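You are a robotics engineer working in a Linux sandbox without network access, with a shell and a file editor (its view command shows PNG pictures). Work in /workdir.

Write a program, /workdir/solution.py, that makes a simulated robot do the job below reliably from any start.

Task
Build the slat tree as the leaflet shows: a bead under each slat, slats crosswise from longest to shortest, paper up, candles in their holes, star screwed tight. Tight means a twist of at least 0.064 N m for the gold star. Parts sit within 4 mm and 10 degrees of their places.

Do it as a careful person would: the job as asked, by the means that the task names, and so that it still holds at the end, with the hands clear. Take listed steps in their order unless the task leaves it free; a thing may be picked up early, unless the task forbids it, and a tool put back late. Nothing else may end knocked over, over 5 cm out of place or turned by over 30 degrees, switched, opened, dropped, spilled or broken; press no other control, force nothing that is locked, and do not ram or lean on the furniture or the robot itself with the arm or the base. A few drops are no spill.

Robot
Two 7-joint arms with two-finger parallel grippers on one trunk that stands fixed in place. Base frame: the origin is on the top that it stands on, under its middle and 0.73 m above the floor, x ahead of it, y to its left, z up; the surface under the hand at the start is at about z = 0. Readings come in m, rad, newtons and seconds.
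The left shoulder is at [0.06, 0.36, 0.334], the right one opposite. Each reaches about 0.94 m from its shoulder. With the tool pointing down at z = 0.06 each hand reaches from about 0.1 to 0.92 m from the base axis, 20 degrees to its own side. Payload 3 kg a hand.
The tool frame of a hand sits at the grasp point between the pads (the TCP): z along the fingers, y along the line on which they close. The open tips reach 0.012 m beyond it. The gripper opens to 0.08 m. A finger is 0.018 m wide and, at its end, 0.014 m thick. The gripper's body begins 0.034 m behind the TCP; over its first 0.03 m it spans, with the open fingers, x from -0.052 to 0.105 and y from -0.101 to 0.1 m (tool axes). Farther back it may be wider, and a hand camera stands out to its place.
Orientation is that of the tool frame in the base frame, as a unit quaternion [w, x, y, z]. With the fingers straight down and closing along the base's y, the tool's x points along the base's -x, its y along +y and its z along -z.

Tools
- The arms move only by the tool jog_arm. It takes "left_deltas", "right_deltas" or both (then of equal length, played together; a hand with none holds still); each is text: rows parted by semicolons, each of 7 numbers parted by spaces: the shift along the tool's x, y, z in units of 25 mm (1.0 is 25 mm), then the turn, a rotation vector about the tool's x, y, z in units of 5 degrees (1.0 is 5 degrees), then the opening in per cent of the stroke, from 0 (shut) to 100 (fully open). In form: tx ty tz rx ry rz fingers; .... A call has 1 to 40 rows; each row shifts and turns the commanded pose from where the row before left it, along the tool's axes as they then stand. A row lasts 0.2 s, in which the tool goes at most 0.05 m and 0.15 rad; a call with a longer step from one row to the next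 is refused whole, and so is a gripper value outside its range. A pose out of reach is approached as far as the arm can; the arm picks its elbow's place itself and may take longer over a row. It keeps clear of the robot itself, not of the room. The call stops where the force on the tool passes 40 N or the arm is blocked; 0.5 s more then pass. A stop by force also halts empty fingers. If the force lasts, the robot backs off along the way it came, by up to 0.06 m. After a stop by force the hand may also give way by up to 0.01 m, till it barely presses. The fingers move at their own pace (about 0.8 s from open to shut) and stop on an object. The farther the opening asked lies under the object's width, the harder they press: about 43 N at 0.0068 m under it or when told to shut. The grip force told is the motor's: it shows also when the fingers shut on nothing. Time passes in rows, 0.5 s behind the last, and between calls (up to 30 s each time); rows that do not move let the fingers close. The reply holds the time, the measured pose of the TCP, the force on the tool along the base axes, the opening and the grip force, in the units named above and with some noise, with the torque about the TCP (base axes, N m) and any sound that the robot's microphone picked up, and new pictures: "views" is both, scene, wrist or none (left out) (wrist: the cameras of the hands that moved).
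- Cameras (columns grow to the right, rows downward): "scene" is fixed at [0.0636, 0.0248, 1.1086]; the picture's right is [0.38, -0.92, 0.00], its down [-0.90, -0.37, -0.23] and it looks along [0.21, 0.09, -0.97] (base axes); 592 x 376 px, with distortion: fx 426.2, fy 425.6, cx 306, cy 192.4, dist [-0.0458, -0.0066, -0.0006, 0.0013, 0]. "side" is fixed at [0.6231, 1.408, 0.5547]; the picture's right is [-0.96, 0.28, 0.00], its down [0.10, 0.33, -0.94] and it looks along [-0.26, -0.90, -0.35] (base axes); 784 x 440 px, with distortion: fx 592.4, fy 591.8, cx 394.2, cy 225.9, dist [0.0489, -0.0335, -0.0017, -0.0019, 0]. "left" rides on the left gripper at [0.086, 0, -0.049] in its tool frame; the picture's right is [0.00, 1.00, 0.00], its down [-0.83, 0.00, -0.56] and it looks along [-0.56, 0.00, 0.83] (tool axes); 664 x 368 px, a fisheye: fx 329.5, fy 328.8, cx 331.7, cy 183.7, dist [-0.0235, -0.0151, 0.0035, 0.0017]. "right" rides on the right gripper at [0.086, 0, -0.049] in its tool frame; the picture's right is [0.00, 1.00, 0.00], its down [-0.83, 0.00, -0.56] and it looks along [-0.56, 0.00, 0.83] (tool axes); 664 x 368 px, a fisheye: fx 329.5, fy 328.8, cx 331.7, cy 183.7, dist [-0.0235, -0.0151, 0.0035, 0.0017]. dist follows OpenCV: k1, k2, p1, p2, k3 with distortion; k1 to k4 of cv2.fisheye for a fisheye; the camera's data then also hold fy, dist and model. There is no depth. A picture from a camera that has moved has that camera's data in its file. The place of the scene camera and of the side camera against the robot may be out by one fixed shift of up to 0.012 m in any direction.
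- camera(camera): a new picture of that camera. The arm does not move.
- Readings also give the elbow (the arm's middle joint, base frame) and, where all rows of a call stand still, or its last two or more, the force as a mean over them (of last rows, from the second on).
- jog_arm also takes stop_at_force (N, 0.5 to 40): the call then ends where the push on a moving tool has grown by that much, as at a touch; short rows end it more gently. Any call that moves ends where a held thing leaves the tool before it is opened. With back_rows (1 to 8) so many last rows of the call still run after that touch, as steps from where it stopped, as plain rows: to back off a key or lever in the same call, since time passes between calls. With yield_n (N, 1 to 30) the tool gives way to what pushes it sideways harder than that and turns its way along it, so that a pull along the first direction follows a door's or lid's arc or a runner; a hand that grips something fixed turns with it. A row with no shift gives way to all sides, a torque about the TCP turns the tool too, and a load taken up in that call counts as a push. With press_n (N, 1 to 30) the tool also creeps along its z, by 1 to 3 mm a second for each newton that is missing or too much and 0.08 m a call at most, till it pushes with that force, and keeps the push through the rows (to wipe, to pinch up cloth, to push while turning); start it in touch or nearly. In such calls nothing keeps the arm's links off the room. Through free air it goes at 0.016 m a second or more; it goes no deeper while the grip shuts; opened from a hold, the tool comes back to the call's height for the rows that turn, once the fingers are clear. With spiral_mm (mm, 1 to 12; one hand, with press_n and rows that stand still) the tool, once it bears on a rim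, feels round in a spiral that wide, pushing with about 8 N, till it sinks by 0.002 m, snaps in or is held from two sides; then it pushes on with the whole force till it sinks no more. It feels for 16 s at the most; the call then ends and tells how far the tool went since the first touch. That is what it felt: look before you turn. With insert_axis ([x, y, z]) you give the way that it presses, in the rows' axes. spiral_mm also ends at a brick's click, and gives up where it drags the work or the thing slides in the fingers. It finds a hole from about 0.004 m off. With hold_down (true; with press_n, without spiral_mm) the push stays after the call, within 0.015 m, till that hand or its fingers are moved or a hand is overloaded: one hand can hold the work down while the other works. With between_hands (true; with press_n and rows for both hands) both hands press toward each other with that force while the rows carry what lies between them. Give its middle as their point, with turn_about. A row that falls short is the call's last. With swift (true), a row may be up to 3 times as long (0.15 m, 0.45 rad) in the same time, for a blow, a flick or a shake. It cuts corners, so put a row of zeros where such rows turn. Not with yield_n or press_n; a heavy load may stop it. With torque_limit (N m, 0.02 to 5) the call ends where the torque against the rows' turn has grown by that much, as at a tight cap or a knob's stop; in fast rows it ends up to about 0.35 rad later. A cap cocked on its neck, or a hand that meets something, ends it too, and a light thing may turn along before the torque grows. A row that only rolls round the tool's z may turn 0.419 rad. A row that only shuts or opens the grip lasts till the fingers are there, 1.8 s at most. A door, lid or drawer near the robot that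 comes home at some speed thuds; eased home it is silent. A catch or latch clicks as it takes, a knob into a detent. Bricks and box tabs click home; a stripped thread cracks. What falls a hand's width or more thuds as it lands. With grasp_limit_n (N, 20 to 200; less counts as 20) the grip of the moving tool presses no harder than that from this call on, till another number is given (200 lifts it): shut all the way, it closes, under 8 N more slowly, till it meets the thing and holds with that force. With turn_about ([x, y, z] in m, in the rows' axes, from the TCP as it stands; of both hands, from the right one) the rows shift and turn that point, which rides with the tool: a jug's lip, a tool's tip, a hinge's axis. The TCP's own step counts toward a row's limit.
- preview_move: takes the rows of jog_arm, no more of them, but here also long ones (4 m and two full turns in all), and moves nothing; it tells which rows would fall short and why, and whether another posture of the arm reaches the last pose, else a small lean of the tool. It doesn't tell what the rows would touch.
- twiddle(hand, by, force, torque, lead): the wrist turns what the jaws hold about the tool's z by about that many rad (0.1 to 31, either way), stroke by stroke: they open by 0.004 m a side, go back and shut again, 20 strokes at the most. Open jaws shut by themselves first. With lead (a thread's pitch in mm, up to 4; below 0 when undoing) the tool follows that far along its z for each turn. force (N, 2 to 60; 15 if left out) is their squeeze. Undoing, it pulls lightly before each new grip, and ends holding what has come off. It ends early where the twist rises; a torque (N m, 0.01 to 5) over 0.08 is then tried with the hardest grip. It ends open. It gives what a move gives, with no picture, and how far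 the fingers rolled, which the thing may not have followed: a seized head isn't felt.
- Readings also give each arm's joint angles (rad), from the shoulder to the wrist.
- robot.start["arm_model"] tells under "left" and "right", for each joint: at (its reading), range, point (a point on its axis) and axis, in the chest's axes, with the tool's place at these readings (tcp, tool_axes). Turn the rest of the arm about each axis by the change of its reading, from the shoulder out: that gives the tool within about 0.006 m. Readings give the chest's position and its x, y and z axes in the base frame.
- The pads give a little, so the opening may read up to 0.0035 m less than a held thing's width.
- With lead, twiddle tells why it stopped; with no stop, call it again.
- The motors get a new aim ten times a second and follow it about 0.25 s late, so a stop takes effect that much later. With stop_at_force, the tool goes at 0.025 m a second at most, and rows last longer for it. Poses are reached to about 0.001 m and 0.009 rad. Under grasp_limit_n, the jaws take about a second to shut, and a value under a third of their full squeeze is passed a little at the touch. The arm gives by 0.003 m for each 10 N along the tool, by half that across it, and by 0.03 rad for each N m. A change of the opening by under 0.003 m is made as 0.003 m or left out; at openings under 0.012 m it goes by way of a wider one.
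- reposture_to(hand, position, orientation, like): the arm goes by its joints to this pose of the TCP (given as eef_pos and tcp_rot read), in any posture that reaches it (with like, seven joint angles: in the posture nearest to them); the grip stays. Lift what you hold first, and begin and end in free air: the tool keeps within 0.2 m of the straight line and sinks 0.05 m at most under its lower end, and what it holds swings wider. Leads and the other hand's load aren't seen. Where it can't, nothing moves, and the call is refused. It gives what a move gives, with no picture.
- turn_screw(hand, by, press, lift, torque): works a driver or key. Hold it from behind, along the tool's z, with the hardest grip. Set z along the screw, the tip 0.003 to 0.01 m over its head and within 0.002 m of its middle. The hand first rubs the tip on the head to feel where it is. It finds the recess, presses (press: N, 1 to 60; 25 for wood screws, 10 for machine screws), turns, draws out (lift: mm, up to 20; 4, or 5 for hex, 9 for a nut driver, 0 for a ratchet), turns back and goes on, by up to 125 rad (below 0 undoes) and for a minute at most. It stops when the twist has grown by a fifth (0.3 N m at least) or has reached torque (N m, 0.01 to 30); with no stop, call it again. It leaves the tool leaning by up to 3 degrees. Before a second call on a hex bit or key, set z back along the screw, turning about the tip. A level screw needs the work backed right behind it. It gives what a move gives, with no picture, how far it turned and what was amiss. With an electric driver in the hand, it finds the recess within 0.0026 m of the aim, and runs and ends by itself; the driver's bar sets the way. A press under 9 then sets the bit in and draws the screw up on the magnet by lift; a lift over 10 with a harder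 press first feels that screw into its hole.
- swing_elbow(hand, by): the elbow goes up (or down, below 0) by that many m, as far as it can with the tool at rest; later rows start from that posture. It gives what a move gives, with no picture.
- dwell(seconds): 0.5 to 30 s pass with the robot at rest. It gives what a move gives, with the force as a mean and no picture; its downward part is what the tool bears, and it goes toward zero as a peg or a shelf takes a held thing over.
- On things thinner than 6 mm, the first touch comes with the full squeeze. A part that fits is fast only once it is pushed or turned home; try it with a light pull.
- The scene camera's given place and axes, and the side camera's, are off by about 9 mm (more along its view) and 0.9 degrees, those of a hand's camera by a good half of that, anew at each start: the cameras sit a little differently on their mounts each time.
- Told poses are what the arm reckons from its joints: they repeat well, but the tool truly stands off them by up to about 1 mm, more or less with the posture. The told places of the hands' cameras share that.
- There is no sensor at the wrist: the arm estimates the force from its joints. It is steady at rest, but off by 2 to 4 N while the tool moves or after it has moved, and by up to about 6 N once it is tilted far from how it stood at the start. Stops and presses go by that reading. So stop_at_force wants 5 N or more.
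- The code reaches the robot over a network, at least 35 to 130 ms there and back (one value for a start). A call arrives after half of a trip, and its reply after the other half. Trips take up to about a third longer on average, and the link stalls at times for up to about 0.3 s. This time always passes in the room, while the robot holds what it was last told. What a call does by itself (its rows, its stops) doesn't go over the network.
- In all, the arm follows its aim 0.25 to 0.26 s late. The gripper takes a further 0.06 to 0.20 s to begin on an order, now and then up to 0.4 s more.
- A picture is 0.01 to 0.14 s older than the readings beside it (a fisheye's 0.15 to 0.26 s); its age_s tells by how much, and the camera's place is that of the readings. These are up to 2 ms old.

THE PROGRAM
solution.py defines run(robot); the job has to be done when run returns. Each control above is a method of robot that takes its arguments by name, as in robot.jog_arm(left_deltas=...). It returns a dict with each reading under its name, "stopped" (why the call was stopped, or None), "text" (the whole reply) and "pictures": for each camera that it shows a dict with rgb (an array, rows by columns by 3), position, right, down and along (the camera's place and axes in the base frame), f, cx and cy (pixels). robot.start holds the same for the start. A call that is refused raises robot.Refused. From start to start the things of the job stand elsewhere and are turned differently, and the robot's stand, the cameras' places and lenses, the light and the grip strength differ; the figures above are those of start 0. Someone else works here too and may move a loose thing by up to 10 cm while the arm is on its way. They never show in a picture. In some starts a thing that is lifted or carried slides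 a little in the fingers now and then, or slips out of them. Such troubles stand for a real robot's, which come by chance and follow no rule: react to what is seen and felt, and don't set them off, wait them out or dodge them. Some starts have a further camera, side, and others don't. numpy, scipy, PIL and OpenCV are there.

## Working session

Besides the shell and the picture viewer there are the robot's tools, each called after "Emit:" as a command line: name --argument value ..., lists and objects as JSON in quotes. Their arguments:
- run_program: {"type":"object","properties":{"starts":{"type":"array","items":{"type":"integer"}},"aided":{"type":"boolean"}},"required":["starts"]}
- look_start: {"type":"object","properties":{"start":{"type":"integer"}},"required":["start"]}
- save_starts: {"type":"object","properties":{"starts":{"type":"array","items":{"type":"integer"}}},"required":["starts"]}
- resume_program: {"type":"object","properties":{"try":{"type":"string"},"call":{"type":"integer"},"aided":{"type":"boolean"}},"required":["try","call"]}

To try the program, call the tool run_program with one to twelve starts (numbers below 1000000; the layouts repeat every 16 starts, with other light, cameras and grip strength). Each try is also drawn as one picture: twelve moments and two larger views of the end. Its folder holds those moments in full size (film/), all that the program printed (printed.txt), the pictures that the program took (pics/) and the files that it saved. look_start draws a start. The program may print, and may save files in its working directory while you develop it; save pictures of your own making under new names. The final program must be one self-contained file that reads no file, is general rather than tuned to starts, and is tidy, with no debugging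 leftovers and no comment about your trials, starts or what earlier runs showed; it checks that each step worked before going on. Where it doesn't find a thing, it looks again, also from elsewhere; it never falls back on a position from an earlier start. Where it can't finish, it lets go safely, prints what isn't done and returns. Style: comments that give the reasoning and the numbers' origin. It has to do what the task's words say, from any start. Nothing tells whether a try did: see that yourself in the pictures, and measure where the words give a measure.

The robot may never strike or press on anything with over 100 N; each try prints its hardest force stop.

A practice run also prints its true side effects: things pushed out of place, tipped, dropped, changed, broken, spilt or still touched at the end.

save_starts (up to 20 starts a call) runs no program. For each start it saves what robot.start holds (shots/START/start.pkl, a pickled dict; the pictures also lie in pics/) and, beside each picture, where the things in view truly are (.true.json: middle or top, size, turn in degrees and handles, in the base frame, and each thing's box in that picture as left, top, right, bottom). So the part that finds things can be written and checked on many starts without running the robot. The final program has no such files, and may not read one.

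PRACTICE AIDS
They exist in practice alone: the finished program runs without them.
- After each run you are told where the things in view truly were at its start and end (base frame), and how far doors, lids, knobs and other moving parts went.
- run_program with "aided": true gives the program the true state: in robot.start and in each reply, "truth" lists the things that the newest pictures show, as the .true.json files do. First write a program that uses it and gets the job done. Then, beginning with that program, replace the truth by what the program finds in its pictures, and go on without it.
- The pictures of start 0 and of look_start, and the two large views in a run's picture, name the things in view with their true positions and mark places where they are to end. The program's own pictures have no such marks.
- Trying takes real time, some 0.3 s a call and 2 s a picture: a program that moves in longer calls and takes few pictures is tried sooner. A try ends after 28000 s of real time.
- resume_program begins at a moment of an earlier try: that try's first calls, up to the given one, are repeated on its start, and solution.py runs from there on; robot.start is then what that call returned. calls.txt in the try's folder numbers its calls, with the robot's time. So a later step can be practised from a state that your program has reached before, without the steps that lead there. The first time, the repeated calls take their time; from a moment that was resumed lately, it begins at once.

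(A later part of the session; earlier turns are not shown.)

```bash
cd /workdir && cut -c1-420 runs/031_start136/log.txt
```

```text
PREV 0.06 [-0.4  0.8 -0.5] right hand would fall short: row 11, 12, 13, 14, 15, 16, 17, 18, 19, 20, 21, 22, 23, 24 (row 11: the arm would meet the robot's body; short by 0.005 m and 0.0 rad; no clear posture reaches the last pose from here)
  went 109.82957527001777 54.50888174564383 [0.8, -0.7, -1.2] None | clock: 20.7 left_eef_pos: [-0.2392, 0.7404, 0.4201] left_tcp_rot: [0.0, 0.9, -0.437, -0.001] left_force: [0.1, -0.7, -0.6] left_wrist_torque: [0.2, 0.02, 0.1] left_finger_gap: 0.08 left_gripper_force:
PREV 0.1 [-0.4  0.8 -0.5] right hand would fall short: row 11, 12, 13, 14, 15, 16, 17, 18, 19, 20, 21, 22, 23, 24 (row 11: the arm would meet the robot's body; short by 0.005 m and 0.0 rad; no clear posture reaches the last pose from here)
  went 109.59348404260872 94.79072980314324 [2.9, -2.5, -2.0] None | clock: 27.4 left_eef_pos: [-0.2392, 0.7404, 0.4201] left_tcp_rot: [0.0, 0.9, -0.437, -0.001] left_force: [0.2, -0.6, -0.6] left_wrist_torque: [0.18, 0.03, 0.11] left_finger_gap: 0.08 left_gripper_forc
PREV 0.14 [-0.4  0.7 -0.5] right hand would fall short: row 11, 12, 13, 14, 15, 16, 17, 18, 19, 20, 21, 22, 23, 24 (row 11: the arm would meet the robot's body; short by 0.005 m and 0.0 rad; no clear posture reaches the last pose from here)
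  went 109.1595048493018 134.4325186820839 [1.6, -2.0, -3.0] None | clock: 33.8 left_eef_pos: [-0.2392, 0.7404, 0.4201] left_tcp_rot: [0.0, 0.9, -0.437, -0.001] left_force: [0.2, -0.7, -0.7] left_wrist_torque: [0.2, 0.03, 0.1] left_finger_gap: 0.08 left_gripper_force:
PREV 0.17 [-0.4  0.7 -0.5] right hand would fall short: row 18, 19, 20, 21, 22, 23, 24 (row 18: the arm would meet the other arm; short by 0.005 m and 0.0 rad; no clear posture reaches the last pose from here)
  went 75.20136589224306 165.12731443994602 [2.5, -2.3, -2.4] None | clock: 42.4 left_eef_pos: [-0.2392, 0.7404, 0.4201] left_tcp_rot: [0.0, 0.9, -0.437, -0.001] left_force: [0.1, -0.6, -0.7] left_wrist_torque: [0.19, 0.02, 0.1] left_finger_gap: 0.08 left_gripper_force
PREV 0.2 [-0.4  0.7 -0.5] right hand would fall short: row 17, 18, 19, 20, 21, 22, 23, 24 (row 17: the arm would meet the other arm; short by 0.005 m and 0.0 rad; no clear posture reaches the last pose from here)
  went 81.44111752482245 195.12731443994602 [2.8, -2.6, -1.2] None | clock: 51.0 left_eef_pos: [-0.2392, 0.7404, 0.4201] left_tcp_rot: [0.0, 0.9, -0.437, -0.001] left_force: [0.1, -0.7, -0.7] left_wrist_torque: [0.19, 0.03, 0.1] left_finger_gap: 0.08 left_gripper_force
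PREV 0.24 [-0.4  0.7 -0.5] right hand would fall short: row 17, 18, 19, 20, 21, 22, 23, 24 (row 17: the arm would meet the other arm; short by 0.004 m and 0.0 rad; no clear posture reaches the last pose from here)
  went 78.91077159135973 234.64816275773273 [3.0, -2.3, -2.0] None | clock: 59.7 left_eef_pos: [-0.2392, 0.7404, 0.4201] left_tcp_rot: [0.0, 0.9, -0.437, -0.001] left_force: [0.2, -0.7, -0.7] left_wrist_torque: [0.19, 0.05, 0.1] left_finger_gap: 0.08 left_gripper_force
PREV 0.28 [-0.4  0.7 -0.5] right hand would fall short: row 19, 20, 21, 22, 23, 24 (row 19: the arm would meet the other arm; short by 0.003 m and 0.0 rad; no clear posture reaches the last pose from here)
  went 69.19788631801939 274.96402356828287 [1.5, -2.1, -1.0] None | clock: 69.1 left_eef_pos: [-0.2392, 0.7404, 0.4201] left_tcp_rot: [0.0, 0.9, -0.437, -0.001] left_force: [0.2, -0.6, -0.7] left_wrist_torque: [0.18, 0.03, 0.1] left_finger_gap: 0.08 left_gripper_force
PREV 0.334 [-0.4  0.7 -0.5] right hand would fall short: row 15, 16, 17, 18, 19, 20, 21, 22, 23, 24 (row 15: the arm would meet the other arm; short by 0.005 m and 0.0 rad; no clear posture reaches the last pose from here)
  went 89.96641166224052 328.8753071614029 [2.6, -1.7, -2.1] None | clock: 77.7 left_eef_pos: [-0.2392, 0.7404, 0.4201] left_tcp_rot: [0.0, 0.9, -0.437, -0.001] left_force: [0.2, -0.2, -0.7] left_wrist_torque: [0.17, 0.04, 0.09] left_finger_gap: 0.08 left_gripper_forc
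```

```bash
cd /workdir && ls && wc -l src/*.py && cat build.sh
```

```text
build.sh
pics
runs
shots
solution.py
src
start0
tmp
   13 src/00_head.py
  132 src/10_geometry.py
  181 src/20_things.py
  246 src/30_vision.py
  112 src/40_arm.py
  300 src/50_motion.py
  308 src/60_scene.py
  234 src/70_fetch.py
  209 src/80_job.py
 1735 total
#!/bin/bash
# build.sh            -> final ; build.sh dev [STOP] [run call]
cd /workdir; cat src/*.py > solution.py
if [ "$1" = dev ]; then cat tmp/dev.py >> solution.py; echo "STOP = ${2:-99}" >> solution.py
 if [ -n "$3" ]; then echo "RESUME = ('$(basename runs/$3_*)', $4)" >> solution.py; else echo "RESUME = None" >> solution.py; fi; fi
python -c "import ast;ast.parse(open('solution.py').read())"
```

```bash
cd /workdir && cat src/00_head.py src/10_geometry.py src/20_things.py
```

```text
import collections
import contextlib
import itertools

import cv2
import numpy as np
from numpy.linalg import inv, norm
from scipy import ndimage
from scipy.linalg import block_diag
from scipy.sparse import csgraph
from scipy.spatial.transform import Rotation

UP = np.array([0.0, 0.0, 1.0])


# ---------------------------------------------------------------------------------------------
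# Poses (4 x 4, or stacks of them) and solids
# ---------------------------------------------------------------------------------------------

def unit(v):
    v = np.asarray(v, float)
    return v / (np.linalg.norm(v, axis=-1, keepdims=True) + 1e-12)


def pose(position=(0, 0, 0), rotation=np.eye(3)):
    T = np.eye(4)
    T[:3, :3], T[:3, 3] = rotation, position
    return T


def shift(x=0.0, y=0.0, z=0.0):
    return pose((x, y, z))


def turn(axis, degrees):
    """Rotation about "x", "y" or "z"."""
    return pose(rotation=Rotation.from_euler(axis, degrees, degrees=True).as_matrix())


def twist(v):
    """Pose from a shift and a rotation vector."""
    return pose(v[:3], Rotation.from_rotvec(v[3:6]).as_matrix())


def rotvec(R):
    return Rotation.from_matrix(R[..., :3, :3]).as_rotvec()


def carry(T, points):
    return np.asarray(points) @ T[:3, :3].T + T[:3, 3]


def blend(A, B, share):
    """The pose that lies `share` of the way from A to B."""
    step = Rotation.from_rotvec(share * rotvec(A[:3, :3].T @ B[:3, :3])).as_matrix()
    return pose(A[:3, 3] + share * (B[:3, 3] - A[:3, 3]), A[:3, :3] @ step)


def apart(A, B):
    """Distance (m) and angle (degrees) between two poses."""
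    return norm(A[:3, 3] - B[:3, 3]), np.degrees(norm(rotvec(A[:3, :3].T @ B[:3, :3])))


def heading(T):
    """Direction of a pose's x axis about the vertical, in degrees."""
    return np.degrees(np.arctan2(T[1, 0], T[0, 0]))


def angle(a, b):
    return np.degrees(np.arccos(np.clip(unit(a) @ unit(b), -1, 1)))


def wrap(degrees, period=360):
    return (degrees + period / 2) % period - period / 2


def pointing(position, axis):
    """A pose whose z is `axis`, reached from upright by the shortest turn."""
    across = np.cross(UP, axis)
    across = unit(across) if norm(across) > 1e-9 else np.array([1.0, 0, 0])
    return twist(np.r_[position, across * np.radians(angle(UP, axis))])


def block(x, y, z, T=np.eye(4)):
    """A solid is a list of boxes (pose, half sizes). This one spans the ranges x, y and z of T."""
    low, high = np.array([x, y, z], float).T
    return [(T @ pose((low + high) / 2), (high - low) / 2)]


def drum(radius, z, T=np.eye(4), boxes=4):
    """A cylinder, as the polygon that some crossed boxes make."""
    side = radius * np.tan(np.pi / (2 * boxes))
    return [block((-radius, radius), (-side, side), z, T @ turn("z", 180 * i / boxes))[0] for i in range(boxes)]


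def moved(T, solid):
    return [(T @ frame, half) for frame, half in solid]


def grown(solid, by):
    return [(frame, half + by) for frame, half in solid]


def stacked(solid):
    return np.array([box[0] for box in solid]), np.array([box[1] for box in solid])


def ball_gaps(centres, radii, solid):
    """Least distance from a solid of each set of balls; centres is (sets, balls, 3)."""
    poses, halves = stacked(solid)
    local = np.einsum("nsmi,mij->nsmj", centres[:, :, None] - poses[:, :3, 3], poses[:, :3, :3], optimize=True)
    return (norm(np.maximum(np.abs(local) - halves, 0), axis=-1) - radii[:, None]).min(axis=(1, 2))


def solid_gaps(poses, body, solid, far=0.04):
    """Least distance (at most `far`) from a solid of `body` at each pose, by separating axes."""
    gaps = np.full(len(poses), far)
    if not solid or not body:
        return gaps
    (own, own_half), (other, other_half) = stacked(body), stacked(solid)
    own = poses[:, None] @ own
    offset = np.einsum("nbmi,mij->nbmj", own[:, :, None, :3, 3] - other[:, :3, 3], other[:, :3, :3], optimize=True)
    rough = norm(np.maximum(np.abs(offset) - other_half, 0), axis=-1) - norm(own_half, axis=1)[:, None]
    n, b, m = np.nonzero(rough < far)
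    if len(n):
        A, B = own[n, b, :3, :3].transpose(0, 2, 1), other[m, :3, :3].transpose(0, 2, 1)
        crossed = np.cross(A[:, :, None], B[:, None]).reshape(-1, 9, 3)
        axes = unit(np.concatenate([A, B, crossed + 1e-9], axis=1))
        spans = [(np.abs(axes @ M.transpose(0, 2, 1)) * half[:, None]).sum(-1)
                 for M, half in ((A, own_half[b]), (B, other_half[m]))]
        between = np.abs((axes * (own[n, b, :3, 3] - other[m, :3, 3])[:, None]).sum(-1))
        np.minimum.at(gaps, n, (between - spans[0] - spans[1]).max(axis=1))
    return gaps


def hidden(eye, points, solid):
    """Which points lie behind (or in) a solid, seen from `eye`."""
    if not solid or not len(points):
        return np.zeros(len(points), bool)
    poses, halves = stacked(solid)
    start = np.einsum("mi,mij->mj", eye - poses[:, :3, 3], poses[:, :3, :3])[:, :, None]
    way = poses[:, :3, :3].transpose(0, 2, 1) @ (points - eye).T + 1e-12
    a, b = (-halves[:, :, None] - start) / way, (halves[:, :, None] - start) / way
    enters, leaves = np.minimum(a, b).max(1), np.maximum(a, b).min(1)
    return ((enters < leaves) & (enters < 1) & (leaves > 0)).any(axis=0)


# ---------------------------------------------------------------------------------------------
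# The things: sizes (measured in the hand cameras' pictures), solids and ways to grip them
# ---------------------------------------------------------------------------------------------

BOARD = 0.009  # height of the work board above the table
SLAT_LENGTHS = (0.23, 0.2, 0.17, 0.14, 0.11, 0.08)
TIP = 0.012  # the finger tips reach this far beyond the TCP
ROUND = np.array([turn("z", yaw) for yaw in range(0, 360, 15)])


def downward(yaw=0.0, lean=0.0):
    """Fingers down. At yaw 0 the camera is on the robot's side; a lean above 0 raises the camera."""
    return turn("z", yaw) @ turn("y", 180 + lean)


def pinch(point, yaw, lean, depth, across=0.0):
    """The tool pose that has `point` between the pads, `depth` from the tips, `across` toward the camera."""
    return pose(point) @ downward(yaw, lean) @ shift(-across, 0, depth - TIP)


# What shows of a thing is a list of outlines. "solid": the silhouette of the points' convex hull;
# "face" and "hole": a loop with the colour inside or outside it, which shows where it runs anticlockwise.
Outline = collections.namedtuple("Outline", "kind colour points")
Grasp = collections.namedtuple("Grasp", "cost tool width")  # the tool's pose is in the thing's frame


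def rings(*profile, x=0.0, count=24):
    """Circles about z, one for each (radius, height)."""
    around = np.arange(count) * 2 * np.pi / count
    return np.concatenate([np.c_[x + r * np.cos(around), r * np.sin(around), np.full(count, z)] for r, z in profile])


def frames(*profile):
    """Rectangles about z, one for each (half length, half width, height)."""
    return np.array([(a * x, b * y, z) for x, y, z in profile for a, b in ((1, 1), (-1, 1), (-1, -1), (1, -1))])


class Thing:
    name, colour = "", ""
    solid, outlines = [], []  # for keeping clear of it, and for seeing it
    sure = 0.55  # the share of its outlines that tells it from look-alikes; the thing itself shows about 0.1 more
    rests, yaws = [np.eye(4)], range(0, 180, 5)  # the ways it can lie on a flat top, and the turns to search
    flat = 5  # degrees within which it is taken to lie flat
    twins = np.array([np.eye(4), turn("z", 180)])  # the turns that leave it as it was
    backs = []  # where a finger can press on it as it lies: points inside it, and how far below its top they are

    def __init__(self, T=None):
        self.pose = T

    def body(self):
        return moved(self.pose, self.solid)

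    @property
    def place(self):
        return self.pose[:3, 3]

    def serves(self, grasp):
        """Whether it can be put in its place from this grasp, with that place in the camera's view."""
        return angle(grasp[:3, 2], -UP) < 42

    def nearest(self, seat):
        """The seat, turned as the thing now is."""
        return min(seat @ self.twins, key=lambda twin: apart(twin, self.pose)[1])


class Bead(Thing):
    """A barrel about z, with its origin in the middle."""
    name, colour, sure = "bead", "red", 0.8
    rests, yaws = [shift(z=0.0075), shift(z=0.015) @ turn("x", 90)], range(0, 180, 30)
    twins, backs = ROUND, [((x, y, 0), 0.0075) for x, y in ((0, 0), (0.008, 0), (-0.008, 0), (0, 0.008), (0, -0.008))]
    solid = drum(0.015, (-0.0075, 0.0075))
    outlines = [Outline("solid", "red", rings(*((0.015 - 0.0026 * abs(h) ** 3.5, 0.0075 * h) for h in np.linspace(-1, 1, 7)))),
                *(Outline("hole", "red", rings((0.0091, 0.0075 * side))[::side]) for side in (1, -1))]

    def grasps(self):
        """On a leaning finger the bead sits toward the low corner."""
        for yaw, lean, depth in itertools.product(range(0, 360, 15), (0, 15, -15, 30, -30, 45, -50), (0.006, 0.0045, 0.003)):
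            across = 0.002 if lean == 0 else -0.004 * lean / 45
            yield Grasp(abs(lean) / 15 + (0.006 - depth) * 400, pinch((0, 0, 0), yaw, lean, depth, across), 0.03)


class Slat(Thing):
    """Its length along x, the paper toward z, the origin in the middle."""
    colour, sure = "green", 0.72
    rests = [shift(z=0.006), shift(z=0.015) @ turn("x", 90)]

    def __init__(self, length, T=None):
        super().__init__(T)
        self.length = length
        self.name = f"{length * 1000:.0f} mm slat"
        self.solid = block((-length / 2, length / 2), (-0.015, 0.015), (-0.006, 0.006))
        self.sockets = [side * (length / 2 - 0.013) for side in (-1, 1)] if length > 0.15 else []
        self.backs = [((share * (length / 2 - 0.015), 0, 0), 0.006) for share in (0, 0.5, -0.5, 1, -1)]
        self.outlines = [Outline("solid", "green", frames((length / 2, 0.015, -0.006), (length / 2, 0.015, 0.006))),
                         Outline("hole", "green", frames((0.0064, 0.0064, 0.006))),
                         *(Outline("hole", "green", rings((0.00595, 0.006), x=x, count=16)) for x in self.sockets)]

    def grasps(self):
        """Best near the middle, with the square hole a little toward the camera, where it shows."""
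        for side, lean, ahead, room in itertools.product((1, -1), (0, 15, -15, 30, 40), np.arange(-0.097, 0.1, 0.015),
                                                         (0.0015, 0.004)):
            if abs(ahead) < self.length / 2 - 0.01:
                sin, cos = np.sin(np.radians(abs(lean))), np.cos(np.radians(lean))
                depth = (0.006 - room - 0.009 * sin) / cos
                cost = abs(lean) / 15 + abs(ahead - 0.008) * (40 if ahead > 0 else 55) + (room - 0.0015) * 300
                yield Grasp(cost, pinch((side * ahead, 0, 0), 90 - 90 * side, lean, depth), 0.03)


class Candle(Thing):
    """Stands along z on its origin."""
    name, colour, flat = "candle", "white", 12
    rests, yaws = [shift(z=0.0055) @ turn("y", 90), np.eye(4)], range(0, 360, 15)
    twins = ROUND
    solid = drum(0.0055, (0, 0.037), boxes=2) + drum(0.002, (0.037, 0.049), boxes=2)
    outlines = [Outline("solid", "white", rings((0.0039, 0), (0.0055, 0.0016), (0.0055, 0.0371))),
                Outline("solid", "gold", rings((0.0012, 0.0371), (0.0027, 0.042), (0.0003, 0.0493), count=12))]

    def grasps(self):
        """With the camera low the hand leans out of the tree, and sees the candle's foot."""
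        for yaw, lean in itertools.product(range(0, 360, 15), (-22, -14, -30, -10)):
            yield Grasp(abs(lean + 22) / 10, pinch((0, 0, 0.031), yaw, lean, 0.007), 0.011)
        for twin in self.twins:  # for one that lies: by its lower end, which leaves room for the other hand
            yield Grasp(3, twin @ shift(z=0.007) @ turn("x", -90) @ pinch((0, 0, 0), -90, 0, 0.004), 0.011)


class Star(Thing):
    """From the hub's underside along z to the top point; the plate's faces look along y."""
    name, colour, sure, flat = "star", "gold", 0.64, 0
    rests, yaws = [shift(z=0.012) @ turn("x", 97), np.eye(4)], range(0, 360, 8)
    backs = [((0, 0, 0.034), 0.0042)]
    solid = drum(0.011, (0, 0.012)) + block((-0.027, 0.027), (-0.0042, 0.0042), (0.011, 0.062))
    ray = np.array([(x, y, z) for x, z in ((0, -0.004), (0.0075, 0.0103), (0, 0.0276), (-0.0075, 0.0103))
                    for y in (-0.0042, 0.0042)])
    outlines = [Outline("solid", "gold", points) for points in
                [rings((0.0109, 0), (0.0109, 0.012)), rings((0.005, 0.012), (0.004, 0.022), count=8),
                 *map(carry, (shift(z=0.0341) @ turn("y", 72 * i) for i in range(5)), [ray] * 5)]]
    outlines.append(Outline("hole", "gold", rings((0.0033, 0), count=12)[::-1]))

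    def grasps(self):
        """Lying, it can only be taken by the hub; only from the top, by the plate's faces, can the wrist screw it on."""
        for side, lean, depth in itertools.product((90, -90), (0, -10, 10, -20), (0.009, 0.007, 0.005)):
            lying = shift(0, 0, 0.0005 - 0.0002 * max(lean, 0)) @ turn("z", 90 + side) @ turn("x", -90)
            yield Grasp(max(lean / 3, -lean / 10) + (0.009 - depth) * 300, lying @ pinch((0, 0, 0), -90, lean, depth), 0.022)
        for yaw in (0, 180):
            yield Grasp(0, pinch((0, 0, 0.039), yaw, 0, 0.007), 0.01)


class Foot(Thing):
    """The foot with its square rod; the origin is on the board."""
    name, colour, sure, yaws = "foot", "white", 0.7, [0]
    radius, top, shoulder, stud = 0.058, 0.036, 0.201, 0.209
    solid = drum(radius, (0, top)) + block((-0.006, 0.006), (-0.006, 0.006), (top, stud))
    outlines = [Outline("face", "white", rings((radius - 0.0003, top - 0.0007), count=64)),
                Outline("solid", "wood", frames((0.006, 0.006, top), (0.006, 0.006, 0.197), (0.0042, 0.0042, shoulder))),
                Outline("solid", "white", rings((0.003, shoulder), (0.003, stud), count=12))]


class Rack(Thing):
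    """The candles' rack, along x; the origin is on the board."""
    name, colour, sure = "rack", "wood", 0.45
    solid = block((-0.126, 0.126), (-0.015, 0.015), (0, 0.012))
    outlines = [Outline("solid", "wood", frames((0.126, 0.015, 0), (0.126, 0.015, 0.012)))]
    sockets = 0.042 * (np.arange(6) - 2.5)


class Leaflet(Thing):
    """The origin is the middle of its lower edge. Board, walls and bin stand fixed around it."""
    name, colour = "leaflet", "white"
    sheet = shift(z=0.0035) @ turn("y", 29.6)
    solid = (block((-0.001, 0.008), (-0.213, 0.213), (0, 0.302), sheet)
             + block((0.004, 0.06), (-0.213, 0.213), (0, 0.2), sheet))
    outlines = [Outline("face", "white", carry(sheet @ shift(z=0.151) @ turn("y", -90), frames((0.151, 0.2107, 0))))]
    ground = (block((-0.345, 0.205), (-0.44, 0.44), (-0.05, 0)) + block((-0.8, 0.2), (-0.8, 1), (-0.1, -BOARD)))
    # Triangulated from the hand cameras: back wall, right wall, bin, the wall shelf over it, the shelf's
    # slanting brackets, and the dresser with lamp and peg rail behind the right arm.
    room = (block((0.2, 0.4), (-1, 1.2), (-0.1, 1.2)) + block((-1.2, 0.4), (-1, -0.8), (-0.1, 1.2))
            + block((-0.05, 0.2), (0.46, 0.8), (0, 0.15)) + block((-0.37, 0.2), (0.39, 1.2), (0.78, 0.9))
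            + block((-0.55, 0), (0.49, 1.1), (-0.02, 0.2), shift(0.2, 0, 0.53) @ turn("y", 30.5))
            + block((-1.4, -0.74), (-0.8, -0.33), (-0.1, 0.66)))
```

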